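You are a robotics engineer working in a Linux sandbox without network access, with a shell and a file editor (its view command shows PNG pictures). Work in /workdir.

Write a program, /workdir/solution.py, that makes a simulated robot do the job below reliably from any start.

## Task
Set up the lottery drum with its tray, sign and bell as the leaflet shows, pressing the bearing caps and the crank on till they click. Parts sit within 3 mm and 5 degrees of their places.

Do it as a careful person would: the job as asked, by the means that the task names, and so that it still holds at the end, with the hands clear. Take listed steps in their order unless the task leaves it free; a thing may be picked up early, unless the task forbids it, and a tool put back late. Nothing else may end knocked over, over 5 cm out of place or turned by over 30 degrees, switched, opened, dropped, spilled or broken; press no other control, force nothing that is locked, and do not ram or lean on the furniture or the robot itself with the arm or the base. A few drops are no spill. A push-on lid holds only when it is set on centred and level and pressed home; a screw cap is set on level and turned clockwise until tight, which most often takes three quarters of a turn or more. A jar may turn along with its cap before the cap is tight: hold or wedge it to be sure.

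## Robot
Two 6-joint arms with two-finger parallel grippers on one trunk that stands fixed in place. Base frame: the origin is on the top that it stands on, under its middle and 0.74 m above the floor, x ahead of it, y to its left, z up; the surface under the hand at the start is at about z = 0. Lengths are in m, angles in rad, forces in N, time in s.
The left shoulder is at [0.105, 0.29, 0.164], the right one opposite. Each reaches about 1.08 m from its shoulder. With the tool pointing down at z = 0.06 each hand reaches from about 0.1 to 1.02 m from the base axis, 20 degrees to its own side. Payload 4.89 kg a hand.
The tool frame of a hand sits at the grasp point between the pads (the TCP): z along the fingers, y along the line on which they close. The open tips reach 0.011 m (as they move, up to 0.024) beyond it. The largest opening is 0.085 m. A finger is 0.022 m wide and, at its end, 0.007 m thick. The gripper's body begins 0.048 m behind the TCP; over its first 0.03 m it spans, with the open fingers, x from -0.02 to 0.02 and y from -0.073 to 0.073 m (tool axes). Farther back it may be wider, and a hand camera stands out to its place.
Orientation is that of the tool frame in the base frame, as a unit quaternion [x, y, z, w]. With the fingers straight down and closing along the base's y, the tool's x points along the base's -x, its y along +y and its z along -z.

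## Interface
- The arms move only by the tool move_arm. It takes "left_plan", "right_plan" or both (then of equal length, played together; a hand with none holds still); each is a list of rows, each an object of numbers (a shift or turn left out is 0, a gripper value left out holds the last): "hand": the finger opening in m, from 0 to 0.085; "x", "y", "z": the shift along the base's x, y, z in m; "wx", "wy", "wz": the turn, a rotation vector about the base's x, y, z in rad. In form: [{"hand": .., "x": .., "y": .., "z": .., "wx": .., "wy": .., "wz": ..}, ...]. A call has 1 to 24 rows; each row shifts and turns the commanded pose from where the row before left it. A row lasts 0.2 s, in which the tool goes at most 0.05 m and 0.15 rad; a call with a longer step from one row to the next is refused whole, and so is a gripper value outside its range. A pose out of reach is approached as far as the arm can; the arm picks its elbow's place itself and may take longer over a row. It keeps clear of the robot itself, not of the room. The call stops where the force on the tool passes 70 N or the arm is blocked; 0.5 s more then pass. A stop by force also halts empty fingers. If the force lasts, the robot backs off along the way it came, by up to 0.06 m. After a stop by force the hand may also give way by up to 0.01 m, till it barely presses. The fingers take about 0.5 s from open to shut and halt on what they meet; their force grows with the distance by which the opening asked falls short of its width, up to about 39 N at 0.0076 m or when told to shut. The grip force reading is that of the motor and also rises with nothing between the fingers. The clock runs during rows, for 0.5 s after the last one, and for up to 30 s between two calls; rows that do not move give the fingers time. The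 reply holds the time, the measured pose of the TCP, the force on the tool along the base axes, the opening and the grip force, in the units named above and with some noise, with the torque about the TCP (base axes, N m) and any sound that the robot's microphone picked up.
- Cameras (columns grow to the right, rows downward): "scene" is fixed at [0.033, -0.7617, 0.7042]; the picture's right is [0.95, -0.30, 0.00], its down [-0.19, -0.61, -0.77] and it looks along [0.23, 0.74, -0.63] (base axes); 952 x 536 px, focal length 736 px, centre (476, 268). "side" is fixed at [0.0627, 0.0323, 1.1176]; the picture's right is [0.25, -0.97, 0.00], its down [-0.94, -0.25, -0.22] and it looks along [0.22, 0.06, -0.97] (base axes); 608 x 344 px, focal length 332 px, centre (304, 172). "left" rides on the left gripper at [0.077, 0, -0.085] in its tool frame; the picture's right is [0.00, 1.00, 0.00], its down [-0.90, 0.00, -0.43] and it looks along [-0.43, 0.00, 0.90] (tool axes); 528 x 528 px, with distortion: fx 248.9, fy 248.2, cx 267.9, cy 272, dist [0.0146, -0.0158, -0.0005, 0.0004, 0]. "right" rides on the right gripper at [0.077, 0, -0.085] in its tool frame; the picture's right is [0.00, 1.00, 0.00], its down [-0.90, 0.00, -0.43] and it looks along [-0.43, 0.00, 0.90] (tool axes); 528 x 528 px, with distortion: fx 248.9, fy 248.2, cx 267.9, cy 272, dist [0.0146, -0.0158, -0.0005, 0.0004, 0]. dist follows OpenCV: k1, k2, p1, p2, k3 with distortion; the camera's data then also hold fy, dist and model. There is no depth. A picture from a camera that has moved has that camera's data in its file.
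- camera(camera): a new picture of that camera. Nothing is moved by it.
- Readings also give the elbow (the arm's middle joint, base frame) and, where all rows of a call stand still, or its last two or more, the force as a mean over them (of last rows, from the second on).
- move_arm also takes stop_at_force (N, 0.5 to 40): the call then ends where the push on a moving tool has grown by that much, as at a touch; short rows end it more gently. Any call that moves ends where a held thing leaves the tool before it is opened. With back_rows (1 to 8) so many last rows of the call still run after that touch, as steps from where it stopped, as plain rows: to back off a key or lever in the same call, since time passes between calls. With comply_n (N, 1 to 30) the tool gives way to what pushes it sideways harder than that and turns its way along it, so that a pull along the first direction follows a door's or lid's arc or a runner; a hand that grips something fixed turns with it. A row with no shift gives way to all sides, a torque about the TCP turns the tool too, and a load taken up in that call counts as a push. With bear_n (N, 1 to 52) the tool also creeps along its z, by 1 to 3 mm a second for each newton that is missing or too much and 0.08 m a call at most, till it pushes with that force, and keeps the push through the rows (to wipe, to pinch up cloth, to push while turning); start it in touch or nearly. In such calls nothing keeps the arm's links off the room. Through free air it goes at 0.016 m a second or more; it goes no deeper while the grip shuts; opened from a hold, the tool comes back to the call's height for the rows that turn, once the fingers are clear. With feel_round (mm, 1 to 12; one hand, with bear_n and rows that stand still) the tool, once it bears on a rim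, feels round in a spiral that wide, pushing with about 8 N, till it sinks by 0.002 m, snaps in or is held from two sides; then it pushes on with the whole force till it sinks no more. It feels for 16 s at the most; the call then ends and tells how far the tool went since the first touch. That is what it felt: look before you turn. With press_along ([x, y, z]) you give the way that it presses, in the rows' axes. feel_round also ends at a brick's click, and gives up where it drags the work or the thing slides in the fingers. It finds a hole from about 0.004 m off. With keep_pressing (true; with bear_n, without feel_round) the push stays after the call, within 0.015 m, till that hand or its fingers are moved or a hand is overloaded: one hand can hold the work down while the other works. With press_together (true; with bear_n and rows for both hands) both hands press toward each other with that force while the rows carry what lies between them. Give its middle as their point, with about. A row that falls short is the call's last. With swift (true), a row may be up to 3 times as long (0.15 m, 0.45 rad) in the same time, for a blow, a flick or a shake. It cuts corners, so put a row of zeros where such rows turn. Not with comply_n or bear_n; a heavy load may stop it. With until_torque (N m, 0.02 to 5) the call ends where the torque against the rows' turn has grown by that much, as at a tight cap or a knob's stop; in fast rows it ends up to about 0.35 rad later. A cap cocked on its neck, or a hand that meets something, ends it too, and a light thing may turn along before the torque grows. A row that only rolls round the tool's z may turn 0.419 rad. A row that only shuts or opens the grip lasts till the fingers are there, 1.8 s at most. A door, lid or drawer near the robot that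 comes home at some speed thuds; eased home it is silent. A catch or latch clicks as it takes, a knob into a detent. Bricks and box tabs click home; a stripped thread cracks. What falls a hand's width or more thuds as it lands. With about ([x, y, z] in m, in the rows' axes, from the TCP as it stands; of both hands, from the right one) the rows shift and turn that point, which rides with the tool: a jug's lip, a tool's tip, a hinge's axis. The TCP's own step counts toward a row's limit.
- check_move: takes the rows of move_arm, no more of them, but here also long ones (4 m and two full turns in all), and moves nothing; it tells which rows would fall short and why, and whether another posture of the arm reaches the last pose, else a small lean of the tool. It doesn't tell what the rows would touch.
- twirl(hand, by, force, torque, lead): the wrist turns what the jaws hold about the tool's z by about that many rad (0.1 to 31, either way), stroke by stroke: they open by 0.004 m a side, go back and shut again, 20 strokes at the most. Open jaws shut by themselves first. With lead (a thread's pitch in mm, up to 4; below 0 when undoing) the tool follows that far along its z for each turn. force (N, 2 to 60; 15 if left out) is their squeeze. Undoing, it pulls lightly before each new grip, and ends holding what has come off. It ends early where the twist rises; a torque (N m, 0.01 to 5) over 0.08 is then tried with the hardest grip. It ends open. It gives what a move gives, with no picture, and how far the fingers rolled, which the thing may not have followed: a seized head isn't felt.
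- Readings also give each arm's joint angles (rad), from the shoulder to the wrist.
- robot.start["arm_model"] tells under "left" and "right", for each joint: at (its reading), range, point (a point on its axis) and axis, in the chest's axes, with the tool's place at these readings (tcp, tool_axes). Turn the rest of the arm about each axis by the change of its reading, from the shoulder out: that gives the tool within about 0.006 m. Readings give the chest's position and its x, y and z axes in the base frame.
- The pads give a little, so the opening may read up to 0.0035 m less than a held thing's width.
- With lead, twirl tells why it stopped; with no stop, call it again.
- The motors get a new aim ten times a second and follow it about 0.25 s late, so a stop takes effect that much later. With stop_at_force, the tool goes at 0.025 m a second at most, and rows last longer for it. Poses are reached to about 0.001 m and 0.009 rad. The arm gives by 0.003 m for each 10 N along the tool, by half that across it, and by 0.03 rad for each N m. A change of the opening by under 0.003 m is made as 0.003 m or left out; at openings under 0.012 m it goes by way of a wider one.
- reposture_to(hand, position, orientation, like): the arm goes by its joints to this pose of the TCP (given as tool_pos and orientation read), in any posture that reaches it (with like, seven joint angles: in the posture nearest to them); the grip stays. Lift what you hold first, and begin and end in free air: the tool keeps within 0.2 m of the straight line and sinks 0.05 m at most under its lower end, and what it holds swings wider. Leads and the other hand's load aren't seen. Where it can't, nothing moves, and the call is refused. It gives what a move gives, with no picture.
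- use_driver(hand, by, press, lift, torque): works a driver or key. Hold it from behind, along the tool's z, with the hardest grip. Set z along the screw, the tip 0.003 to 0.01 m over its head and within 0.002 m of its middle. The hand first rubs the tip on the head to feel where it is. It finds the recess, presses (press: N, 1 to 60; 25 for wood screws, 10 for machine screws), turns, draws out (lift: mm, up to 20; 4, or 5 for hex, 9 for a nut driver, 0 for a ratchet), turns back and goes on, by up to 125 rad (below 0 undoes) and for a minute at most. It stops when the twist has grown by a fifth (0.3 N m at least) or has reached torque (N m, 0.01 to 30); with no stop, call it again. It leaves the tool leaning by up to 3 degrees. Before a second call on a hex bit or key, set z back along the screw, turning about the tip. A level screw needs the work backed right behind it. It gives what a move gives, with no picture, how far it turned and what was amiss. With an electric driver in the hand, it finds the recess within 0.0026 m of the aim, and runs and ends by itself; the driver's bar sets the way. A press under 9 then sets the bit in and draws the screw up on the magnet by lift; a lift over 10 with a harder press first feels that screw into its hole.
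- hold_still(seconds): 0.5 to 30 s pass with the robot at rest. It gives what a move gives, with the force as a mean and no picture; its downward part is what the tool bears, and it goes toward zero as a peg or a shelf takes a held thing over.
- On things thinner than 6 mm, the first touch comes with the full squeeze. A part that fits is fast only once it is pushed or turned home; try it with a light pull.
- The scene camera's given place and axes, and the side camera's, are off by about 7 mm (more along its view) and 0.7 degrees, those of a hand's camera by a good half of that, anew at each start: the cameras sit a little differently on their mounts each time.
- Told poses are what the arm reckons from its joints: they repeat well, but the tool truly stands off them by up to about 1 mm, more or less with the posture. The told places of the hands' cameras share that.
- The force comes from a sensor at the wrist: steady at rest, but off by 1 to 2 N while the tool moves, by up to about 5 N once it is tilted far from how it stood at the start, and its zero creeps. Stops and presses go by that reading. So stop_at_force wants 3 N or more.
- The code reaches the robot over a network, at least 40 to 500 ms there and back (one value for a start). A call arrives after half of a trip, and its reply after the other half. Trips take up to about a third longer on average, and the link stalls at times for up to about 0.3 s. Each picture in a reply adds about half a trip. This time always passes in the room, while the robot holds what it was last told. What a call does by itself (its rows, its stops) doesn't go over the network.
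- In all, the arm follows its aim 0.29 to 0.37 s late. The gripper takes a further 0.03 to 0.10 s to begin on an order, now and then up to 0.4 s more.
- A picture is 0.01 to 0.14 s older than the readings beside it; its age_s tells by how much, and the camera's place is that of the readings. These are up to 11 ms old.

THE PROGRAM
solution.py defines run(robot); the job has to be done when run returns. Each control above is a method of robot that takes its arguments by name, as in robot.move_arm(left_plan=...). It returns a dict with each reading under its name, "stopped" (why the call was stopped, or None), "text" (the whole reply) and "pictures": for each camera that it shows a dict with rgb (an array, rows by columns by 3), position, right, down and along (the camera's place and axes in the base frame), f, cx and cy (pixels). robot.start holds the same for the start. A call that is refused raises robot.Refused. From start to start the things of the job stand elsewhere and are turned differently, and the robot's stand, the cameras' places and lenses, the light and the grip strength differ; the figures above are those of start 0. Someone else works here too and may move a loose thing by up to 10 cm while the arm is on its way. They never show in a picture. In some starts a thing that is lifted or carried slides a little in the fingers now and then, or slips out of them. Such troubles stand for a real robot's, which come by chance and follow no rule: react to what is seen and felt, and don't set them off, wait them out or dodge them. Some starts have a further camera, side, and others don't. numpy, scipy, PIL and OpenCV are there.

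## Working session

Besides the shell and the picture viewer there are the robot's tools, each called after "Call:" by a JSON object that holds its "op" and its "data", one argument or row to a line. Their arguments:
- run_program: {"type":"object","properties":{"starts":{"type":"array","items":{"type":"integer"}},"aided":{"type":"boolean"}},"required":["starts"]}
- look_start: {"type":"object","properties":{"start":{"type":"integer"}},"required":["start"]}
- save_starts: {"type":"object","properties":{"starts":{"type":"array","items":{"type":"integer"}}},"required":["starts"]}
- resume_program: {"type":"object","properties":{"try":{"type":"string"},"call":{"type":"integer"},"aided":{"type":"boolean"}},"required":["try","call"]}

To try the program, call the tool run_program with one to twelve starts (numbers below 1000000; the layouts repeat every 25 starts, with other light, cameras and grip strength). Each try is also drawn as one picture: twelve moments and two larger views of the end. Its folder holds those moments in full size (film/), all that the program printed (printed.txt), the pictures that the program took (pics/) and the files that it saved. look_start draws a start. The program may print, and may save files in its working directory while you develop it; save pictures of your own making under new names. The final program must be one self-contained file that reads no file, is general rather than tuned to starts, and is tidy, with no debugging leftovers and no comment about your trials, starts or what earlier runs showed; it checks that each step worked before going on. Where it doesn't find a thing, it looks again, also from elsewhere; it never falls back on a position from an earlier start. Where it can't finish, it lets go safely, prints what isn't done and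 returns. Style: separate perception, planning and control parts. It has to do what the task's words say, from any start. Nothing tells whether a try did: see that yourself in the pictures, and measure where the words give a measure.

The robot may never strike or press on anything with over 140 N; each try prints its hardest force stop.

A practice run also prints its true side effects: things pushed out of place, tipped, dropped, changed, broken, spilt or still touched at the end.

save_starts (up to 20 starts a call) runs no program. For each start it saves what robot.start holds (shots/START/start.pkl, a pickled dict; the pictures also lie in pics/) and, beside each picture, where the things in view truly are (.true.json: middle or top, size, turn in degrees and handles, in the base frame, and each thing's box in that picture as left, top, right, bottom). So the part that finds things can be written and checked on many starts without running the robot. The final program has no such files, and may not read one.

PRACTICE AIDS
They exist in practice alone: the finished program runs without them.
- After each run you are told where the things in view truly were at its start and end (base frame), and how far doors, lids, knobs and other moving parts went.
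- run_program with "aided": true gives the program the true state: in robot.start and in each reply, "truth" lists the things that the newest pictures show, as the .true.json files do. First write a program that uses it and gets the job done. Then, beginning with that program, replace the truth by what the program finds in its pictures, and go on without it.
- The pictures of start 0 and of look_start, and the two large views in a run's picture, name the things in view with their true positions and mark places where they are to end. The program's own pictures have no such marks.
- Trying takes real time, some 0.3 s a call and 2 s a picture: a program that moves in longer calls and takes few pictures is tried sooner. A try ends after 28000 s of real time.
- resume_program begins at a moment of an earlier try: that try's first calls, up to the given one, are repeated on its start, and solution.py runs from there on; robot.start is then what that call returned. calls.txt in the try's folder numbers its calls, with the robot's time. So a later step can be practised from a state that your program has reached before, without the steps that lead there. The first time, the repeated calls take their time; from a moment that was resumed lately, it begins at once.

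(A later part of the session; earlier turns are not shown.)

```bash
cd /workdir && cat src/b_parts.py
```

```text
# =============================================================================
# The kit: shapes in millimetres.  The base's x runs along the axle to the crank.
# =============================================================================

BASE_TOP = 22.0
POST_X, AXLE_Y, AXLE_Z = 39.0, 35.0, 117.0
POST_HEIGHT = 116.0
SIGN_AT, TRAY_AT, BELL_AT = (-88.0, 40.0), (0.0, -74.0), (-85.0, -68.0)
RACK_TOP, RACK_PITCH = 24.0, 55.0
CRANK_THROW = 46.0


def _octagon(apothem, x):
    radius = apothem / np.cos(22.5 * DEG)
    return [(x, radius * np.cos(a), radius * np.sin(a)) for a in (22.5 + 45 * np.arange(8)) * DEG]


def _on_leaflet(corners, colour, proud=0.2):
    """A patch of print, given along and up the leaning sheet."""
    sheet = shift(-96.5 * MM, 0, 2 * MM) @ turn(30 * DEG * Y)
    return Solid(place(sheet, np.array([(x, -u, v) for u, v in corners for x in (-proud, 3.0)]) * MM), colour)


BASE = Shape(
    [box((-125, 125), (-110, 110), (0, BASE_TOP), "brown"),
     turned([(BASE_TOP, 17.5), (29.5, 16), (31, 14)], "black", centre=(*BELL_AT, 0))],
    rectangle(-POST_X, AXLE_Y, 13, 41, BASE_TOP) + rectangle(POST_X, AXLE_Y, 13, 41, BASE_TOP)
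    + rectangle(*SIGN_AT, 51, 7, BASE_TOP) + rectangle(*TRAY_AT, 72, 52, BASE_TOP), spacing=4 * MM)
POST = Shape(
    [plate([(-34, 0), (34, 0), (15, 91), (-15, 91)], 12, "wood"),
     plate([(-20, -16), (20, -16), (20, 0), (-20, 0)], 12, "wood")]
    + [plate([(5.5 * s, 91), (15 * s, 91), (15 * s, 114.5), (13.5 * s, POST_HEIGHT), (7.5 * s, POST_HEIGHT),
              (5.5 * s, 113)], 12, "wood") for s in (-1, 1)])
SIGN = Shape(
    [plate([(-25, -14), (25, -14), (25, 81), (20, 86), (-20, 86), (-25, 81)], 6, "card")],
    [edge for s in (-1, 1)
     for edge in outline([(-22, 3 * s, 5), (22, 3 * s, 5), (22, 3 * s, 79), (-22, 3 * s, 79)], s * Y)])
RACK = Shape(
    [box((-42.5, 42.5), (-80, 80), (0, RACK_TOP), "rack")],
    rectangle(0, -RACK_PITCH, 42, 14, RACK_TOP) + rectangle(0, 0, 42, 14, RACK_TOP)
    + rectangle(0, RACK_PITCH, 52, 8, RACK_TOP),
    spacing=4 * MM)
RACK_PLACES = {"post 1": shift(0, -RACK_PITCH * MM, RACK_TOP * MM), "post 2": shift(0, 0, RACK_TOP * MM),
               "sign": shift(0, RACK_PITCH * MM, RACK_TOP * MM)}
FULL_RACK = joined((RACK, np.eye(4)), *zip((POST, POST, SIGN), RACK_PLACES.values()))
TRAY = Shape(
    [Solid(np.array([(i * x, j * y, z) for x, y in ((34.8, 22), (32, 24.8)) for i in (-1, 1) for j in (-1, 1)
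                     for z in (0.5, 19.6)]) * MM, "red")], rectangle(0, 0, 64.5, 44.5, 19.6))
DRUM = Shape(
    [Solid(np.array(_octagon(69.3, -27) + _octagon(69.3, 27)) * MM, "wood"),
     Solid(np.array(_octagon(63.5, -27.1) + _octagon(63.5, 27.1)) * MM, "red"),
     box((-18, 18), (-20, 20), (60, 69.5), "gold"),
     turned([(-32, 9), (32, 9)], "gold", axis=0),
     turned([(-48, 5), (64.5, 5), (66, 3.7)], "steel", axis=0)], spacing=3.5 * MM)
CAP = Shape([box((-18.5, 18.5), (-9.5, 9.5), (0, 22), "black")], spacing=2 * MM)
CRANK = Shape(
    [turned([(0, 11), (24, 11)], "black", axis=0),
     box((18, 24), (-6.5, 6.5), (-CRANK_THROW - 6, 0), "black"),
     turned([(24, 8), (28, 11), (53, 11), (56, 9.3)], "red", axis=0, centre=(0, 0, -CRANK_THROW))], spacing=2 * MM)
BELL = Shape(
    [turned([(0, 24.5), (2, 24), (10, 20)], "gold"),
     turned([(10, 20), (34, 16.8), (39, 13.5), (42, 7)], "gold"),
     turned([(42, 5), (78, 8.3), (88, 8.3), (93, 7), (96, 4.8)], "handle")])
LEAFLET = Shape(
    [_on_leaflet([(-210, 0), (210, 0), (210, 303), (-210, 303)], "white", 0.0),
     _on_leaflet([(-198, 216), (-141, 194), (-106, 221), (-163, 243)], "brown"),
     _on_leaflet([(-146, 35), (-90, 13), (-56, 42), (-112, 50)], "brown"),
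     _on_leaflet([(63, 13), (91, 13), (91, 81), (63, 81)], "brown"),
     _on_leaflet([(113, 13), (141, 13), (141, 81), (113, 81)], "brown"),
     _on_leaflet([(29, 226), (56, 214), (72, 233), (42, 243)], "red")], spacing=8 * MM)
# The table to the right of the kit, seen from the leaflet: other work lies there, and the hands keep off it.
NEXT_PLACE = Shape([box((-450, -130), (-900, -385), (0, 32))], spacing=40 * MM)
NEXT_STAND = Shape([box((-110, 100), (-900, -500), (0, 270))], spacing=40 * MM)


# A grip: the point between the pads, the line on which they close, the width there (mm), how far the
# fingertips may go beyond the point (mm, best first), and what the grip costs compared with the best one.
Grip = namedtuple("Grip", "point axis width depths cost")
# A kind of part: its shape, the turns that leave it looking the same, the poses it can rest in, the grips
# for fitting it, and more grips for picking it up from where it has fallen.
Kind = namedtuple("Kind", "shape twins rests grips spares", defaults=[(), ()])


def _resting(shape, *turns):
    """The poses of a shape lying on z = 0, middle over the origin, after each of some turns."""
    poses = [turn(np.array(vector) * DEG) for vector in turns]
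    return [shift(*-place(pose, shape.centre)[:2], -place(pose, shape.corners)[:, 2].min()) @ pose for pose in poses]


def _all_round(point, line, width, depths, count):
    """Grips from all sides on something round that runs along x or z."""
    return [Grip(point, turn(angle * line)[:3, :3] @ Y, width, depths, 0) for angle in np.arange(count) * np.pi / count]


SAME, HALF_TURN = np.eye(4), turn(np.pi * Z)
DRUM_FACES = [turn(k * 45 * DEG * X) for k in range(8)]
SIX_SIDES = ((0, 0, 0), (90, 0, 0), (-90, 0, 0), (0, 90, 0), (0, -90, 0), (180, 0, 0))
KINDS = {
    "base": Kind(BASE, [SAME], [SAME]),
    "leaflet": Kind(LEAFLET, [SAME], [SAME]),
    "rack": Kind(RACK, [SAME], [SAME]),
    "post": Kind(POST, [SAME, HALF_TURN], _resting(POST, *SIX_SIDES[:3]),
                 [Grip((0, 0, 94), Y, 12, (20,), 0), Grip((0, 0, 100), X, 30, (8, 4, 1), 0.5),
                  Grip((0, 0, 96), X, 30, (-2, -5), 1.25)],
                 [Grip((0, 0, -9), X, 40, (3, 0), 0.8), Grip((0, 0, 0), Y, 12, (8,), 0.3),
                  Grip((0, 0, 35), Y, 12, (0,), 0.3), Grip((0, 0, 108), X, 30, (3, 0), 1.2)]),
    "sign": Kind(SIGN, [SAME, HALF_TURN], _resting(SIGN, *SIX_SIDES[:5]),
                 [Grip((0, 0, 64), Y, 6, (18,), 0)] + [Grip((0, 0, z), X, 50, (-9,), 1.5) for z in (45, 70)],
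                 [Grip((0, 0, z), X, 50, (10, 1.5, -1.4, -4.7, -9), 0.5 + abs(z - 50) / 80) for z in (45, 70, 10)]
                 + [Grip((0, 0, 36), Y, 6, (0,), 0.3), Grip((0, 0, 5), Y, 6, (10,), 0.3)]),
    "tray": Kind(TRAY, [SAME, HALF_TURN], _resting(TRAY, *SIX_SIDES),
                 [Grip((0, 0, 13), axis, width, depths, cost + extra)
                  for axis, width, cost in ((Y, 50, 0), (X, 70, 0.4))
                  for depths, extra in (((6,), 0), ((3, 0), 0.8))]),
    "drum": Kind(DRUM, DRUM_FACES, _resting(DRUM, *[(45 * k, 0, 0) for k in range(8)], (0, -71.9, 0), (0, 59.3, 0)),
                 [Grip((0, 0, 0), X, 54, (-31, -38), 0)],
                 [Grip((0, 0, 0), X, 54, (-45, -52), 0.5)]
                 + [grip._replace(cost=2) for x in (-42, 48) for grip in _all_round((x, 0, 0), X, 10, (7, 1), 4)]),
    "cap": Kind(CAP, [SAME, HALF_TURN], _resting(CAP, *SIX_SIDES),
                [Grip((0, y, 13), X, 37, (7, 3), abs(y) / 20) for y in (0, -4, 4)],
                [Grip((0, 0, 11), axis, width, (6, 2, -1), 0.3) for axis, width in ((X, 37), (Y, 19), (Z, 22))]),
    "crank": Kind(CRANK, [SAME], _resting(CRANK, (-90, 0, 0), (90, 0, 0)),
                  [Grip((41, 0, -CRANK_THROW), Z, 22, (7, 4, 2), 0)],
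                  _all_round((41, 0, -CRANK_THROW), X, 22, (7, 2), 4)[:2] + _all_round((9, 0, 0), X, 22, (7, 2), 4)),
    "bell": Kind(BELL, [turn(a * Z) for a in np.arange(4) * 90 * DEG], _resting(BELL, (0, 0, 0), (101.5, 0, 0)),
                 _all_round((0, 0, 78), Z, 16, (16, 6, 0), 6), _all_round((0, 0, 56), Z, 13, (8, 2), 12)),
}


def _points(*ranges):
    return np.array(list(itertools.product(*(np.unique(np.linspace(*ends, 16)) for ends in ranges)))) * MM


# A flat patch on a part: points on it, the way it faces and, where it is printed, their redness and yellowness.
Patch = namedtuple("Patch", "points normal tones", defaults=[None])


def _sign_print(side):
    """The heading and the three dots on one face of the sign."""
    across, up = np.mgrid[-21:22:2, 6:79:2].reshape(2, -1)
    tones = np.outer((np.abs(across) < 16) & (np.abs(up - 66.5) < 8.5), (0.09, 0.0))
    for height, tone in ((46, (0.06, 0.17)), (31, (0.38, 0.0)), (16, (-0.12, -0.17))):
        tones[np.hypot(across + 13.6, up - height) < 5] = tone
    return Patch(np.c_[-side * across, np.full(len(up), 3 * side), up] * MM, side * Y, tones)


PRINTS = {SIGN: [_sign_print(-1), _sign_print(1)]}
CLOSED_ENDS = {TRAY: Patch(_points((-32, 32), (-22, 22), (0.5, 0.5)), -Z),
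               CAP: Patch(_points((-16, 16), (-7, 7), (22, 22)), Z)}
HATCH, BESIDE_HATCH = _points((-13, 13), (-15, 15), (69.3, 69.3)), _points((-22.5, -22.5), (-22, 22), (69.3, 69.3))


def _seat(x, y, z, quarter_turns=0):
    return shift(x * MM, y * MM, z * MM) @ turn(quarter_turns * 90 * DEG * Z)


# The leaflet's steps in order: each part's place on the base, over what length it slides in, and from which side.
Step = namedtuple("Step", "seat entry side", defaults=[Z])
STEPS = {
    "post 1": Step(_seat(-POST_X, AXLE_Y, BASE_TOP, 1), 16 * MM),
    "post 2": Step(_seat(POST_X, AXLE_Y, BASE_TOP, 1), 16 * MM),
    "tray": Step(_seat(*TRAY_AT, BASE_TOP - 5), 5 * MM),
    "drum": Step(_seat(0, AXLE_Y, AXLE_Z), 29 * MM),
    "cap 1": Step(_seat(-POST_X, AXLE_Y, 128, 1), 10 * MM),
    "cap 2": Step(_seat(POST_X, AXLE_Y, 128, 1), 10 * MM),
    "crank": Step(_seat(52, AXLE_Y, AXLE_Z), 14 * MM, X),
    "sign": Step(_seat(*SIGN_AT, BASE_TOP), 14 * MM),
    "bell": Step(_seat(*BELL_AT, BASE_TOP), 9 * MM),
}


def kind_of(name):
    return KINDS[name.split()[0]]
```

```bash
cd /workdir && sed -n 1,330p src/d_perception.py
```

```text
# =============================================================================
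# Perception
# =============================================================================

# Ranges of redness, yellowness and log brightness, all relative to the table's top.  Black mirrors the brown base.
COLOURS = {
    "black": [((-0.18, 0.08), (-0.24, 0.09), (-9.0, -0.58)), ((-0.18, 0.26), (-0.24, 0.11), (-9.0, -2.0))],
    "brown": [((0.09, 0.30), (0.02, 0.24), (-2.1, -0.4))],
    "wood": [((0.035, 0.15), (0.085, 0.33), (-1.35, 0.25))],
    "gold": [((0.03, 0.18), (0.20, 0.50), (-1.6, 0.25))],
    "red": [((0.21, 1.00), (-0.10, 0.14), (-2.0, 0.0))],
    "rack": [((0.005, 0.135), (0.01, 0.19), (-2.3, -0.7))],
    "card": [((0.02, 0.15), (0.04, 0.33), (-1.2, 0.3)), ((0.002, 0.5), (0.012, 0.07), (-0.9, 0.35))],
    "handle": [((0.05, 0.30), (-0.02, 0.22), (-2.9, -0.8))],
}
SOFTNESS = np.array([0.012, 0.012, 0.12], np.float32)


def _tones(light):
    """Redness, yellowness and log brightness of each pixel, taking the bright grey in the picture as white."""
    samples = light[::4, ::4].reshape(-1, 3) + 1e-4
    logs = np.log(samples)
    casts, cast = logs[:, ::2] - logs[:, 1:2], np.zeros(2)
    bright = logs[:, 1] > np.percentile(logs[:, 1], 55)
    for radius in (0.6, 0.4, 0.2, 0.15):
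        offset = np.linalg.norm(casts - cast, axis=1)
        grey = bright & (offset <= max(radius, np.percentile(offset[bright], 3)))
        cast = np.median(casts[grey], axis=0)
    levels = (cv2.GaussianBlur(light, (0, 0), 0.6) / np.median(samples[grey], axis=0)) ** (1 / 2.2) + 0.04
    total = levels.sum(axis=2)
    return np.dstack([(levels[..., 0] - levels[..., 1]) / total, (levels[..., 1] - levels[..., 2]) / total,
                      np.log(total / 3)])


class View:
    """One picture of a hand's camera, with the robot's own parts and the loads that hide things in it."""

    def __init__(self, picture, tool, mount, bodies, balls, loads=()):
        axes = Rotation.from_matrix(np.c_[picture["right"], picture["down"], picture["along"]]).as_matrix()
        self.told, self.tool, self.mount = frame(axes, picture["position"]), tool, mount
        self.focal = np.array([picture["f"], picture.get("fy", picture["f"])])
        self.middle = np.array([picture["cx"], picture["cy"]])
        self.lens = np.array(picture.get("dist", np.zeros(5)), float)
        self.light = (picture["rgb"].astype(np.float32) / 255) ** 2.2
        self.tones = _tones(self.light)
        self.size = np.array(self.light.shape[1::-1])
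        self.bodies, self.balls, self.loads = bodies, balls, loads
        self._maps, self._blocked = {}, None

    @property
    def pose(self):
        return self.told @ self.mount

    @property
    def eye(self):
        return self.pose[:3, 3]

    def project(self, points):
        """Pixels of points; those that the lens does not take in land far outside."""
        local = place(inverse(self.pose), points)
        flat = np.clip(local[..., :2] / np.maximum(local[..., 2:], 1e-4), -1.6, 1.6)
        x, y = flat[..., 0], flat[..., 1]
        k1, k2, p1, p2, _ = self.lens
        square = np.minimum(x * x + y * y, 2.4)
        bent = flat * (1 + square * (k1 + square * k2))[..., None]
        bent += np.stack([2 * p1 * x * y + p2 * (square + 2 * x * x),
                          p1 * (square + 2 * y * y) + 2 * p2 * x * y], axis=-1)
        return bent * self.focal + self.middle

    def colour(self, name):
        """How well each pixel matches a colour, from 0 to 1."""
        if name not in self._maps:
            inside = [(np.minimum(self.tones - low, high - self.tones) / SOFTNESS).min(axis=2)
                      for low, high in np.array(COLOURS[name], np.float32).transpose(0, 2, 1)]
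            self._maps[name] = np.clip(0.5 + 0.35 * np.max(inside, axis=0), 0, 1)
        return self._maps[name]

    def read(self, image, pixels):
        column, row = np.moveaxis(np.clip(np.rint(pixels), 0, self.size - 1).astype(int), -1, 0)
        return image[row, column]

    def framed(self, pixels):
        return np.all((pixels > 4) & (pixels < self.size - 5), axis=-1)

    def behind(self, points, bodies):
        """Which points have one of some things, given as shapes and poses, between them and the camera."""
        hidden = np.zeros(len(points), bool)
        for shape, pose in bodies:
            into = inverse(pose)
            hidden |= shape.hides(place(into, points), place(into, self.eye))
        return hidden

    def behind_robot(self, points):
        """Which points have a part of the robot between them and the camera."""
        eye, sights, (centres, radii) = self.eye, points - self.eye, self.balls
        shares = np.clip(sights @ (centres - eye).T / (sights ** 2).sum(axis=1)[:, None], 0, 1)
        misses = np.linalg.norm(eye + shares[..., None] * sights[:, None] - centres, axis=2)
        return self.behind(points, self.bodies) | (misses < radii).any(axis=1)

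    def open(self, pixels):
        """Which pixels show the room, not the robot."""
        if self._blocked is None:
            grid = np.stack(np.meshgrid(*(np.arange(2, size, 6.0) for size in self.size)), axis=-1)
            rays = np.dstack([(grid - self.middle) / self.focal, np.ones(grid.shape[:2])]) @ self.pose[:3, :3].T
            lengths = np.minimum(1.0, (self.eye[2] - 0.01) / np.maximum(-rays[..., 2:], 1e-6))
            hidden = self.behind_robot((self.eye + rays * lengths).reshape(-1, 3)).reshape(grid.shape[:2])
            blocked = cv2.resize(hidden.astype(np.uint8), tuple(self.size), interpolation=cv2.INTER_NEAREST)
            near = cv2.dilate(blocked, np.ones((29, 29), np.uint8)) & (self.colour("black") > 0.5)
            _, labels = cv2.connectedComponents(near | blocked)
            self._blocked = cv2.dilate(np.isin(labels, labels[blocked > 0]).astype(np.uint8),
                                       np.ones((7, 7), np.uint8)) > 0
        return self.framed(pixels) & ~self.read(self._blocked, pixels)

    def sees(self, points, others, held=False):
        """Which points are in plain sight among some things.  Those of a held part may lie right beside the fingers."""
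        pixels = self.project(points)
        if held:
            return self.framed(pixels) & ~self.behind_robot(points)
        seen = self.open(pixels)
        seen[seen] = ~self.behind(points[seen], [*others, *self.loads])
        return seen


def _edges_in(view, shape, pose):
    """The shape's edge points that face the camera: indices, pixels, outward directions, and which are outline."""
    sights = unit(place(inverse(pose), view.eye) - shape.edge_points)
    front = [(normals * sights).sum(axis=1) > 0.0 for normals in shape.edge_faces]
    rim = front[0] != front[1]
    picked = np.flatnonzero(rim | (front[0] & ~shape.edge_rounded))
    local = shape.edge_points[picked]
    outward = shape.edge_faces[0][picked] + shape.edge_faces[1][picked]
    pixels, along, out = view.project(place(pose, local + MM * np.array([0 * local, shape.edge_ways[picked], outward])))
    across = unit(along - pixels)[:, ::-1] * (1, -1)
    across *= np.where((across * (out - pixels)).sum(axis=1) < 0, -1, 1)[:, None]
    return picked, pixels, across, rim[picked]


class Edges:
    """The edge points of a shape that a view shows, each with the steps in brightness found across it."""

    def __init__(self, view, shape, pose, others, reach, held=False):
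        picked, pixels, across, rim = _edges_in(view, shape, pose)
        points = place(pose, shape.edge_points[picked])
        seen = view.framed(pixels) & ~shape.hides(shape.edge_points[picked], place(inverse(pose), view.eye))
        picked, pixels, across, rim, points = (a[seen] for a in (picked, pixels, across, rim, points))
        side = (across @ view.pose[:3, :2].T) * np.linalg.norm(points - view.eye, axis=1)[:, None] * 2.5 / view.focal[0]
        seen = view.sees(np.vstack([points - side, points + side]), others, held).reshape(2, -1).all(axis=0)
        picked, pixels, across, rim = (a[seen] for a in (picked, pixels, across, rim))

        offsets = pixels[None] - pixels[:, None]
        apart = np.abs(np.einsum("ijk,ik->ij", offsets, across))
        aside = np.abs(np.einsum("ijk,ik->ij", offsets, across[:, ::-1] * (1, -1)))
        crowded = (apart > 0.7) & (apart < 3.0) & (aside < 4) & (np.abs(across @ across.T) > 0.93)
        kept = rim | ~(crowded & rim).any(axis=1)
        self.view, self.local, self.groups = view, shape.edge_points[picked[kept]], shape.edge_colours[picked[kept]]
        self.pixels, self.across, self.rim = pixels[kept], across[kept], rim[kept]
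        self.weights = np.where(self.rim, 1.0, 0.6) * np.where((crowded & kept).any(axis=1)[kept], 0.3, 1.0)
        self.steps, self.strengths = self._scan(reach) if kept.any() else np.zeros((2, 0, 3))

    def _scan(self, reach):
        """The three strongest steps across each edge point: how far out they lie and how strong they are."""
        places = np.arange(-reach - 1.5, reach + 1.6, 0.5)
        lines = self.pixels[:, None] + places[:, None] * self.across[:, None]
        profile = 0
        for aside in (-1.5, -0.5, 0.5, 1.5):
            spots = (lines + aside * (self.across[:, ::-1] * (1, -1))[:, None]).astype(np.float32)
            profile = profile + cv2.remap(self.view.light, spots[..., 0], spots[..., 1], cv2.INTER_CUBIC) / 4
        slope = np.linalg.norm(profile[:, 4:] - profile[:, :-4], axis=2)
        level = np.linalg.norm(profile[:, 4:] + profile[:, :-4], axis=2)[:, 1:-1] + 0.03
        before, here, after = slope[:, :-2], slope[:, 1:-1], slope[:, 2:]
        strength = np.where((here > before) & (here >= after), here / level, 0.0)
        spot = places[3:-3] + 0.25 * (before - after) / np.minimum(before - 2 * here + after, -1e-9)
        best = np.argsort(-strength, axis=1)[:, :3]
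        return np.take_along_axis(spot, best, axis=1), np.take_along_axis(strength, best, axis=1)

    def match(self, pose, spread):
        """For the shape at a pose: how far each point is from its likeliest step, and how well that fits."""
        moved = ((self.view.project(place(pose, self.local)) - self.pixels) * self.across).sum(axis=1)
        misses = self.steps - moved[:, None]
        fits = np.clip((self.strengths - 0.03) / 0.17, 0, 1) / (1 + (misses / spread) ** 2) ** 2
        best, rows = fits.argmax(axis=1), np.arange(len(fits))
        return misses[rows, best], fits[rows, best]

    def slopes(self, pose, axes):
        """How each point moves across its edge with a shift and turn in some axes."""
        points = place(pose, self.local)
        here = self.view.project(points)
        gradient = np.stack([((self.view.project(points + 1e-5 * way) - here) * self.across).sum(axis=1) / 1e-5
                             for way in axes[:3, :3].T], axis=1)
        return np.c_[gradient, np.cross(place(inverse(axes), points), gradient)]


# How far a pose may be off in a fit: its shift, then its turn.
FIXED = 1e-6
LYING = np.array([15 * MM, 15 * MM, FIXED, FIXED, FIXED, 12 * DEG])
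SEATED = np.array([1.5 * MM] * 3 + [1.5 * DEG] * 3)
LEANING = np.array([6 * MM] * 3 + [8 * DEG] * 3)
IN_PADS = np.array([2 * MM, FIXED, 5 * MM, FIXED, 3 * DEG, FIXED])
MOUNT_SPREAD = np.array([4 * MM] * 3 + [0.5 * DEG] * 3)


def fit(shape, pose, views, others=(), spread=LYING, axes=None, reaches=(7, 4, 2.5), held=False, calibrate=False):
    """Moves a shape's pose, within the spread of a shift and turn in some axes, until its edges lie on the pictures'.

    With calibrate, the mount of the views' camera is corrected as well.
    """
    axes = shift(*place(pose, shape.centre)) if axes is None else axes
    count = 12 if calibrate else 6
    prior = np.diag(1 / np.r_[spread, MOUNT_SPREAD][:count] ** 2)
    state, start = np.zeros(count), pose
    for reach in reaches:
        sets = [edges for view in views for edges in [Edges(view, shape, pose, others, reach, held)]
                if len(edges.local) > 3]
        for width in np.array([0.6, 0.45, 0.35, 0.3]) * reach:
            matrix, vector = prior.copy(), -prior @ state
            for edges in sets:
                misses, fits = edges.match(pose, width)
                slopes = edges.slopes(pose, axes)
                if calibrate:
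                    slopes = np.c_[slopes, -edges.slopes(pose, edges.view.pose)]
                weights = fits * edges.weights * min(1.0, 60 / len(fits)) / (0.5 * width) ** 2
                matrix += slopes.T @ (slopes * weights[:, None])
                vector += slopes.T @ (misses * weights)
            step = np.linalg.solve(matrix, vector)
            state += step
            pose = axes @ twist(state[:6]) @ inverse(axes) @ start
            if calibrate:
                views[0].mount[:] = views[0].mount @ twist(step[6:])
    return pose


def _mean_of_groups(values, groups):
    """A mean in which each group of points counts about the same, and how much there was to go by."""
    parts = [(values[groups == name].mean(), min((groups == name).sum() / 12, 1.0)) for name in set(groups)]
    weight = sum(share for _, share in parts)
    return sum(value * share for value, share in parts) / max(weight, 1e-9), weight


def _facing(patch, pose, view):
    return patch.normal @ unit(place(inverse(pose), view.eye) - patch.points.mean(axis=0))


def _print_match(shape, pose, view, others):
    """How well a view's colours go with those printed on a shape, from -1 to 1; None where it shows no print."""
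    for patch in [patch for patch in PRINTS.get(shape, ()) if _facing(patch, pose, view) > 0.3]:
        points = place(pose, patch.points)
        seen = view.sees(points, others)
        if np.sum(patch.tones[seen] ** 2) > 0.4 * np.sum(patch.tones ** 2):
            found, wanted = view.read(view.tones, view.project(points[seen]))[:, :2], patch.tones[seen]
            return unit((found - found.mean(axis=0)).ravel()) @ unit((wanted - wanted.mean(axis=0)).ravel())
    return None


def likeness(shape, pose, views, others=(), held=False):
    """How well pictures show a shape at a pose, from 0 to 1, and the largest share of it that one of them takes in."""
    scores, weights, largest = [], [], 0.0
    for view in views:
        eye = place(inverse(pose), view.eye)
        facing = (shape.skin_normals * unit(eye - shape.skin)).sum(axis=1) > 0.25
        facing &= np.isin(shape.skin_colours, list(COLOURS))
        facing[facing] = ~shape.hides(shape.skin[facing] + 0.1 * MM * shape.skin_normals[facing], eye)
        points, names = place(pose, shape.skin[facing]), shape.skin_colours[facing]
        pixels, seen = view.project(points), view.sees(points, others, held)
        edges = Edges(view, shape, pose, others, 2.5, held) if seen.sum() > 4 else None
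        if edges is None or len(edges.local) < 5:
            continue
        matches = np.zeros(len(points))
        for name in set(names):
            matches[names == name] = view.read(view.colour(name), pixels[names == name])
        colour, _ = _mean_of_groups(matches[seen], names[seen])
        counted = edges.rim | (edges.groups == "")
        support, _ = _mean_of_groups(edges.match(pose, 2.0)[1][counted], edges.groups[counted])
        printed = np.interp(_print_match(shape, pose, view, others) or 1.0, (0.15, 0.45), (0.35, 1.0))
        scores.append(np.sqrt((0.1 + 0.9 * colour) * support ** 1.5) * printed)
        weights.append(seen.mean() ** 2 / np.linalg.norm(eye - shape.centre))
        largest = max(largest, seen.mean())
    return (np.average(scores, weights=weights) if scores else 0.0), largest


def judged(shape, pose, views, others, spread, reaches=(4, 2.5)):
    """Fits a pose that is nearly right.  Gives its likeness and the fitted pose."""
    pose = fit(shape, pose, views, others, spread, reaches=reaches)
    return likeness(shape, pose, views, others)[0], pose


# A patch of the table: the pose of its middle, and how far it reaches along that pose's x and y.
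Area = namedtuple("Area", "middle reach")


def grid_of(area, step):
    xs, ys = (np.arange(-reach, reach + step / 2, step) for reach in area.reach)
    return place(area.middle, xs[:, None, None] * X + ys[:, None] * Y)


def _colourful(shape, height, views, grid, step, others, count):
    """The points of a grid at which the pictures show most of a shape's colours."""
    points, total, weight = grid.reshape(-1, 3) + height * Z, 0.0, 0.15
    for view in views:
        pixels = view.project(points)
        found = np.max([view.read(view.colour(name), pixels)
                        for name in set(shape.skin_colours) & set(COLOURS)], axis=0)
        seen = view.open(pixels)
        seen[seen & (found > 0.1)] = view.sees(points[seen & (found > 0.1)], others)
        total, weight = total + found * seen, weight + seen
    evidence, size = (total / weight).reshape(grid.shape[:2]), 0.45 * shape.radius / step
    evidence = cv2.GaussianBlur(evidence, (0, 0), size) - 0.7 * cv2.GaussianBlur(evidence, (0, 0), 3 * size)
    peaks = (evidence == cv2.dilate(evidence, np.ones((5, 5)))) & (evidence > 0.03)
    return grid[peaks][np.argsort(-evidence[peaks])[:count]]


def _contrasts(shape, pose, views, shifts):
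    """For a pose under each of some shifts: how much more the shape's colours lie within its outline than around it."""
    total, weight = np.zeros(len(shifts)), 0.25
    for view in views:
        facing = (shape.skin_normals * unit(place(inverse(pose), view.eye) - shape.skin)).sum(axis=1) > 0.3
        facing = np.flatnonzero(facing & np.isin(shape.skin_colours, list(COLOURS)))
        facing = facing[::max(1, len(facing) // 120)]
        picked, _, across, rim = _edges_in(view, shape, pose)
        rim = np.flatnonzero(rim & np.isin(shape.edge_colours[picked], list(COLOURS)))
        rim = rim[::max(1, len(rim) // 60)]
        distance = np.linalg.norm(place(pose, shape.centre) - view.eye)
        margin = np.clip(0.12 * shape.radius * view.focal[0] / distance, 2.5, 9)
        means = []
        for points, out, names in ((shape.skin[facing], 0.0, shape.skin_colours[facing]),
                                   (shape.edge_points[picked[rim]], margin * across[rim],
                                    shape.edge_colours[picked[rim]])):
            spots, found, counted = view.project(place(pose, points) + shifts[:, None]) + out, 0.0, 1e-6
            seen = view.open(spots)
            for name in set(names):
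```

```bash
cd /workdir && grep -n -B12 -A14 "stopped on its way down" runs/030_start15/trace.txt | cut -c1-240 | head -70; grep -E "^ *(219|22[0-9]|23[0-3]) " runs/030_start15/calls.txt | cut -c1-250
```

```text
78- 183  353s     peck [1. 0.] -> 30.1 [0.8 0.5] F [ 0.1  1.4 -1.4]
79- 189  367s     peck [0.5 0.9] -> 29.8 [0.6 0.9] F [ 0.1  0.6 -3. ]
80- 195  385s     peck [-0.5  0.9] -> 5.8 [-1.2  0.4] F [ 0.3  1.  -2.8]
81- 198  388s   shows drum 0.72 1.0
82- 198  388s   truth drum [  7.2  35.2 117. ] yaw -89.6 tilt 90 [0.047, 0.187]
83- 198  388s == checkpoint before cap 1 cpu 61 pics 37
84- 200  396s pick cap 1 left w37/57 slant 45 cost 2.98
85- 207  417s    measured cap 1 [ 0.1  2.3 -0.  -0.   0.   0. ] [0.95 0.52]
86- 213  425s    between fingers 0.92
87- 218  435s seat left [0.35 0.09 0.13] 112deg
88- 223  453s    slid [0. 0. 0.] w 36.7 truth-model (array([-3.7, -2. , -1.9]), 2) 0.1s
89- 224  456s    > {'stop_at_force': 8} stopped: stopped in row 10 (left hand): force [ 0.5  1.7 -0.9]
90: 225  458s  ! seat: the left hand was stopped on its way down
91: 225  458s PRINT cap 1: the left hand was stopped on its way down.
92- 226  459s seat left [0.35 0.09 0.13] 112deg
93- 229  460s    slid [1.8 0.  1.8] w 36.7 truth-model (array([-4.5, -1.9,  0.9]), 5) 0.1s
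94- 230  464s    > {'stop_at_force': 8} stopped: stopped in row 10 (left hand): force [ 0.5  2.  -1.4]
95: 231  465s  ! seat: the left hand was stopped on its way down
96: 231  465s PRINT cap 1: the left hand was stopped on its way down.
97- 234  469s set_down left [ 0.36 -0.11 -0.  ] 0deg
98- 239  484s    slid [0. 0. 0.] w 36.7 truth-model (array([ 0.3,  4.3, -1.9]), 6) 0.1s
99- 242  494s    slid [0. 0. 0.] w 36.7 truth-model (array([ 0.3,  5.1, -2.7]), 6) 0.3s
100- 244  499s    > {'stop_at_force': 4} stopped: stopped in row 11 (left hand): force [ 0.  -0.7  1.5]
101- 246  502s find cap 1
102- 251  508s    looked at [ 0.36 -0.11  0.02] from [ 0.36 -0.18  0.36]
103- 251  508s    search cap 1 1 0.99[ 0.36 -0.1   0.  ] -180deg 0.95[ 0.36 -0.1   0.02] -180deg 0.94[ 0.36 -0.1   0.02] 0deg 0.82[ 0.36 -0.11  0.01] -180deg
104- 251  508s  _closer cap 1 [ 0.36 -0.1   0.  ] -180deg
105- 255  515s     looked at [ 0.36 -0.1   0.01] from [ 0.36 -0.18  0.25]
106- 259  525s     looked at [ 0.36 -0.1   0.01] from [ 0.32 -0.03  0.25]
107- 263  532s     looked at [ 0.36 -0.1   0.01] from [ 0.47 -0.09  0.24]
108- 263  532s     search cap 1 3 0.90[ 0.36 -0.1   0.  ] 0deg 0.86[ 0.36 -0.1   0.02] 0deg 0.86[ 0.36 -0.1   0.02] -180deg 0.68[ 0.36 -0.11  0.01] 178deg
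109- 263  532s     way up 1.00 -> 1.00
110- 263  532s    closer 0.90 [ 0.36 -0.1   0.  ] 0deg
219 436.2 s check_move
220 441.8 s move_arm
221 447.4 s move_arm
222 453.0 s move_arm
223 453.1 s camera
224 456.2 s move_arm
225 457.8 s move_arm
226 459.0 s move_arm
227 459.3 s check_move
228 460.3 s move_arm
229 460.4 s camera
230 463.5 s move_arm
231 465.1 s move_arm
232 466.3 s move_arm
233 466.7 s check_move
```

```bash
cd /workdir && cat tmp/rdev.py; cat tmp/t76.py; cat tmp/dry.py; cat tmp/t52.py; cat tmp/par.sh; cat build.py
```

```text
exec(open('/workdir/tmp/pdev.py').read())
for f in 'e_planning f_control g_lookout h_fitter i_job'.split(): exec(compile(open(f'/workdir/src/{f}.py').read(),f,'exec'))
import os
def rundir(r,s=None): return glob.glob('/workdir/runs/%03d_start%s'%(r,'*' if s is None else s))[0]
class Run:
    def __init__(s,r,st=None):
        s.d=rundir(r,st); s.L=pickle.load(open(s.d+'/views.pkl','rb')); s.files={}
        for h in HANDS:
            fs=sorted(glob.glob(s.d+'/pics/*_%s.json'%h),key=lambda f:int(os.path.basename(f).split('_')[0])); ks=[k for k in s.L if k[1]==h]
            if len(fs)!=len(ks): fs=fs[-len(ks):]
            s.files.update(zip(ks,fs))
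    def key(s,n): return next(k for k in s.L if k[0]==n)
    def view(s,n,mount=None):
        k=s.key(n) if not isinstance(n,tuple) else n; l=s.L[k]; f=s.files[k]; j=json.load(open(f)); j['rgb']=cv2.imread(f[:-5]+'.png')[...,::-1].copy()
        v=mkview(dict(read=l['read'],hand=k[1],pic=j,tag=k),{k[1]:l['mount'] if mount is None else mount}); v.l=l
        v.scene=Scene(); v.scene.poses=dict(l['poses']); v.scene.holders=dict(l['holders'])
        return v
def six(D): return np.r_[D[:3,3]*1000,Rotation.from_matrix(D[:3,:3]).as_rotvec()/DEG].round(1)
exec(open('/workdir/tmp/rdev.py').read())
import sys
np.set_printoptions(precision=3,suppress=True,linewidth=200)
tiles=[]
for a in sys.argv[1:]:
    r,st,*ns=map(int,a.split(':')); R=Run(r,st)
    for n in ns:
        k=min(R.L,key=lambda k:abs(k[0]-n)); im=cv2.imread(R.files[k][:-5]+'.png'); im=cv2.resize(im,(440,440),interpolation=cv2.INTER_AREA)
        cv2.putText(im,'%d %d %s'%(st,*k),(5,20),0,0.6,(0,0,255),2); tiles.append(im)
tiles+= [tiles[0]*0]*(-len(tiles)%4)
cv2.imwrite('/workdir/tmp/o.png',np.vstack([np.hstack(tiles[i:i+4]) for i in range(0,len(tiles),4)]))
# planning-only dry run: perception replaced by truth
import sys,traceback
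exec(open('/workdir/tmp/rdev.py').read()); exec(open('/workdir/tmp/mock.py').read())
ATTEMPTS=2
class Dry(Mock):
    def __init__(s,n):
        super().__init__(n); s.job=None; s.grip=None
    def check_move(s,**k): return {}
    def move_arm(s,left_plan=None,right_plan=None,**kw):
        r=super().move_arm(left_plan,right_plan,**kw); r['stopped']=None; r['heard']='snap' if 'bear_n' in kw else None
        for h in HANDS:
            if s.grip and s.grip[0]==h and r[h+'_width']<s.grip[1]: r[h+'_width']=s.grip[1]
        return r
@functools.lru_cache(None)
def known(): return [make(n).true for n in range(12)]
def synth(seed):
    R=np.random.default_rng(seed); job=make(seed%12); L=job.true['leaflet']; K=known()
    balls=np.vstack([forward(h,job.arms.joints(h))[1][0] for h in HANDS]); rad=np.tile(BALL_RADII,2)
    while True:
        P={'leaflet':L}; B=[(LEAFLET,L),(MAST,SAME),(ARM_FEET,SAME)]
        for k in 'base drum rack crank bell tray'.split()+['cap 1','cap 2']:
            sh=FULL_RACK if k=='rack' else kind_of(k).shape
            for _ in range(30):
                src=K[R.integers(12)]; p=L@inverse(src['leaflet'])@src[k if k[:3]!='cap' else 'cap %d'%R.integers(1,3)]
                a=R.uniform(-180,180) if k[:3] in('cap','tra') else R.uniform(-12,12)+(90*R.integers(4) if k=='base' and R.uniform()<0.4 else 0)
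                p=shift(*R.uniform(-0.025,0.025,2))@turn(a*DEG*Z,place(p,sh.centre))@p; pts=place(p,sh.probes)
                if room_among(pts,B).min()>0.013 and min(room_among(place(q,o.probes),[(sh,p)]).min() for o,q in B)>0.013 and (np.linalg.norm(pts[:,None]-balls,axis=2)-rad).min()>0.01: break
            else: break
            P[k]=p; B.append((sh,p))
        else: break
    job.true=P; return job
def make(n,things=None):
    if n>=100: return synth(n)
    D=pickle.load(open(f'/workdir/runs/006_start{n+25}/data.pkl','rb')); T=[(NAMES[t['name']],)+true_pose(t) for t in D['truth']]
    m=Dry(n); job=Job(m); m.job=job; P={}
    for k,sh,p in T: P.setdefault(k,[]).append(p)
    P={k:v[0] for k,v in P.items() if k not in('cap','post','sign')}|{'cap 1':P['cap'][0],'cap 2':P['cap'][1],'_sign':P['sign'][0]}
    if (inverse(P['rack'])@P['_sign'])[1,3]<0: P['rack']=P['rack']@HALF_TURN
    job.true=P; job.n=n; return job
class V:
    def __init__(s,T): s.tool=T; s.eye=place(T,CAMERA[:3,3])
Pilot.view=lambda s,hand,picture=None: V(s.arms.pose(hand))
search_leaflet=lambda views:(1,JOB.true['leaflet'])
walls_around=lambda leaflet,views:pickle.load(open("/workdir/tmp/walls.pkl","rb"))[JOB.n]
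WALL=0.55
fit=lambda shape,pose,*a,**k:pose
slid_in_hand=lambda shape,g,views:g
between_pads=lambda *a:1
def _find(s,name,views=None,sure=0):
    if name in s.scene.poses:
        pt=place(s.scene.poses[name],kind_of(name).shape.centre); s.look_at(pt*(1,1,0)+0.02*Z,0.28,s.scene.group(name)); return s._enter(name,JOB.true.get('lost '+name,s.scene.poses[name]))
    s._enter(name,JOB.true[name])
Lookout.find=_find; Lookout.review=lambda s,v:None; Lookout.measure=lambda s,n,v:None; Lookout.shows=lambda s,n,v:1
def _roll(s,span): s.views_of('drum',2); return s.scene.roll_of('drum')
Lookout.drum_roll=_roll
def _pk(s,hand,rel,out): s._line_up(hand,rel,0); return 0
Fitter._peck=_pk
def _po(s,hand,rel,stand): s._line_up(hand,rel,0); return True
Fitter._push_on=_po
_feel=Arms.feel
def feel(s,hand,target,force,step=0.004):
    _feel(s,hand,target,force,step); f=sys._getframe(1).f_code.co_name
    if f=='set_down' and step<0.002: _feel(s,hand,shift(z=0.012)@target,force); return True
    if f=='drag' and step<0.002: _feel(s,hand,shift(z=0.005)@target,force); return True
    if f=='press_cap': _feel(s,hand,shift(z=0.006)@target,force); return True
    return False
Arms.feel=feel
_pick=Fitter.pick
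def pick(s,name,carry):
    s.arms.robot.grip=(carry.hand,carry.grasp.width); LOGS.append('%s:%s/%.0f/%.0f-%.0f°/%.1f'%(name,carry.hand[0],carry.grasp.width*1e3,slant(s.scene.poses[name]@carry.grasp.tool)/DEG,slant(carry.target@carry.grasp.tool)/DEG,carry.cost)); _pick(s,name,carry)
Fitter.pick=pick
_dr=Fitter.drag
def dr(s,name,d):
    _dr(s,name,d); LOGS.append('drag%s'%(d.way[:2]*100).round().astype(int)); sc=s.scene; k=kind_of(name); P=sc.poses[name]
    pts=place(P,k.shape.probes)
    if name!='drum' and room_among(pts,sc.bodies(name)).min()>0.004:
        o=[(P[2,:3]@(r@t)[2,:3],r@t) for r in k.rests for t in k.twins]; r=max(o,key=first)[1]; c=place(P,k.shape.centre)
        a=max(np.arange(72)*5*DEG,key=lambda a:np.trace((turn(a*Z)@r)[:3,:3].T@P[:3,:3])); sc.poses[name]=shift(c[0],c[1],float(sc.floor(c[None])[0]))@turn(a*Z)@r
Fitter.drag=dr
_lg=Fitter._let_go
def lg(s,*a): s.arms.robot.grip=None; _lg(s,*a)
Fitter._let_go=lg
_td=Fitter.turn_drum
def td(s,*a): _td(s,*a); LOGS.append('roll %.0f'%(s.scene.roll_of('drum')/DEG))
Fitter.turn_drum=td
def dry(n,hook=None):
    global JOB,LOGS
    JOB=make(n); LOGS=[]; t=time.time()
    if hook: hook(JOB)
    try: JOB.assemble()
    except Trouble as e: print('STOPPED',e)
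    JOB.withdraw()
    print(n,'OK' if all(map(JOB.done,STEPS)) else 'FAILED','sim %.0f cpu %.0f'%(JOB.arms.reading['clock'],time.time()-t),*LOGS,flush=True)
if __name__=='__main__' and len(sys.argv)>1 and sys.argv[0].endswith('dry.py'):
    for n in map(int,sys.argv[1:]): dry(n)
def why(space,joints,opening,load=None):
    import copy
    names={id(k.shape):n for n,k in KINDS.items()}|{id(MAST):'mast',id(NEXT_PLACE):'next'}
    def part(**k):
        s=copy.copy(space); s.bodies=[]; s.planes=np.array([(0,0,1,9.)]); s.pans=(-9,9); s.shunned=[]; s.other_balls=space.other_balls[:1]; s.other_radii=space.other_radii[:1]
        vars(s).update(k); return s.clearance(joints,opening,load).min()
    own=part(); out={'self':own}
    for i,p in enumerate(space.planes): out['plane%d'%i]=part(planes=p[None])
    for i,b in enumerate(space.bodies): out[names.get(id(b[0]),'gripper')+str(i)]=part(bodies=[b])
    out['pans']=part(pans=space.pans); out['otherarm']=part(other_balls=space.other_balls,other_radii=space.other_radii)
    return {k:round(v*1000) for k,v in out.items() if v<0.03 and (k=='self' or v<own)}
def upto(n,name,job=None):
    """Scene with the steps before name done."""
    global JOB,LOGS
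    JOB=job or make(n); LOGS=[]; sc=JOB.scene; sc.add('leaflet',JOB.true['leaflet']); sc.walls=walls_around(None,None); JOB.pilot.least_pans.clear()
    for k in 'base rack drum bell tray crank'.split()+['cap 1','cap 2']: JOB.lookout._enter(k,JOB.true[k])
    for k in STEPS:
        if k==name: break
        sc.add(k,sc.seat(k),'drum' if k=='crank' else 'base')
    return JOB
def explain(job,name,pose,top=6):
    kind=kind_of(name); sp=job.pilot.spaces(name)
    for h in HANDS:
        R=[]
        for g in grasps_of(kind.shape,[*kind.grips,*kind.spares]):
            T=pose@g.tool; e=_effort(sp[h],T,STEEPEST)
            if np.isfinite(e):
                o=release_opening(g); R.append((grasp_room(sp[h],kind.shape,pose,g,o),g,T,o))
        R.sort(key=first,reverse=True); print(' ',h,len(R),'reachable,',sum(r[0]>WORK_MARGIN for r in R),'free; pans',np.round(sp[h].pans,2))
        for room,g,T,o in R[:top]:
            ps=[shift(z=u)@T for u in(0,.015,.04,.07,.1)]; q=reach_all(h,ps); q2=reach_all(h,[backed_off(T,b) for b in(0,.02,.04,.06)])
            print('     room %.0f w%.0f slant %.0f z'%(room*1e3,g.width*1e3,slant(T)/DEG),T[:3,2].round(1),'x',T[:3,0].round(1),None if q is None else why(sp[h],q,g.width),None if q2 is None else why(sp[h],q2,o),'other %.0f'%(1e3*plan_park(h,parks(sp[OTHER[h]]),work_of(h,T),o)[1]))
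exec(open('/workdir/tmp/dry.py').read())
np.set_printoptions(precision=2,suppress=True,linewidth=200)
ATTEMPTS=2
_pr=plan_route
def plan_route(space,a,b,w,load=None,lowest=0):
    r=_pr(space,a,b,w,load,lowest)
    if r is None and 'park' in [f.name for f in traceback.extract_stack()]: LOGS.append('np')
    elif r is None:
        print('NO ROUTE',space.hand,LOGS[-1:],'pans',np.array(space.pans),'w',round(w,3),'load',load and load.name,[f.name for f in traceback.extract_stack()[-6:-1]])
        for q in(a,b):
            p,h,room=_rise(space,q,w,load,lowest); print('   ',q,forward(space.hand,q)[0][0][:3,3],why(space,q,w,load),'rise to %.2f'%h[-1],why(space,p[-1],w,load))
        print('    other',JOB.arms.joints(OTHER[space.hand]),JOB.arms.pose(OTHER[space.hand])[:3,3])
        G[0]+=1
        if G[0]>8: raise SystemExit
    return r
_cd=Pilot.come_down
def cd(s,hand,goal):
    try: _cd(s,hand,goal)
    except Trouble:
        q=reach_all(hand,between(s.arms.aim[hand],goal)); print('NO WAY DOWN',hand,s.arms.aim[hand][:3,3],goal[:3,3],q is not None and why(s.space(hand),q,s.arms.opening(hand),s.loads[hand])); raise
Pilot.come_down=cd
_f=Job.lay_ready
def fe(s,name,targets,lo):
    try: return _f(s,name,targets,lo)
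    except Trouble as e:
        if 'no hand can take' in str(e):
            print('PICK',name,s.scene.poses[name][:3,3]); explain(s,name,s.scene.poses[name],3); print('SEAT',targets[0][:3,3]); explain(s,name,targets[0],3); raise SystemExit
        raise
Job.lay_ready=fe
G=[0]
for n in map(int,sys.argv[1:]):
    G[0]=0; print('==',n)
    try: dry(n)
    except SystemExit: pass
#!/bin/bash
# usage: par.sh script n...
s=$1; shift
printf '%s\n' "$@" | OMP_NUM_THREADS=1 xargs -P 2 -I{} sh -c "timeout 280 python $s {} > /workdir/tmp/par_{}.txt 2>&1 || echo {} TIMEOUT >> /workdir/tmp/par_{}.txt"
for n in "$@"; do cat /workdir/tmp/par_$n.txt; rm /workdir/tmp/par_$n.txt; done
import sys,glob
files=sys.argv[1:] or sorted(glob.glob('/workdir/src/*.py'))
open('/workdir/solution.py','w').write('\n'.join(open(f).read() for f in files))
```

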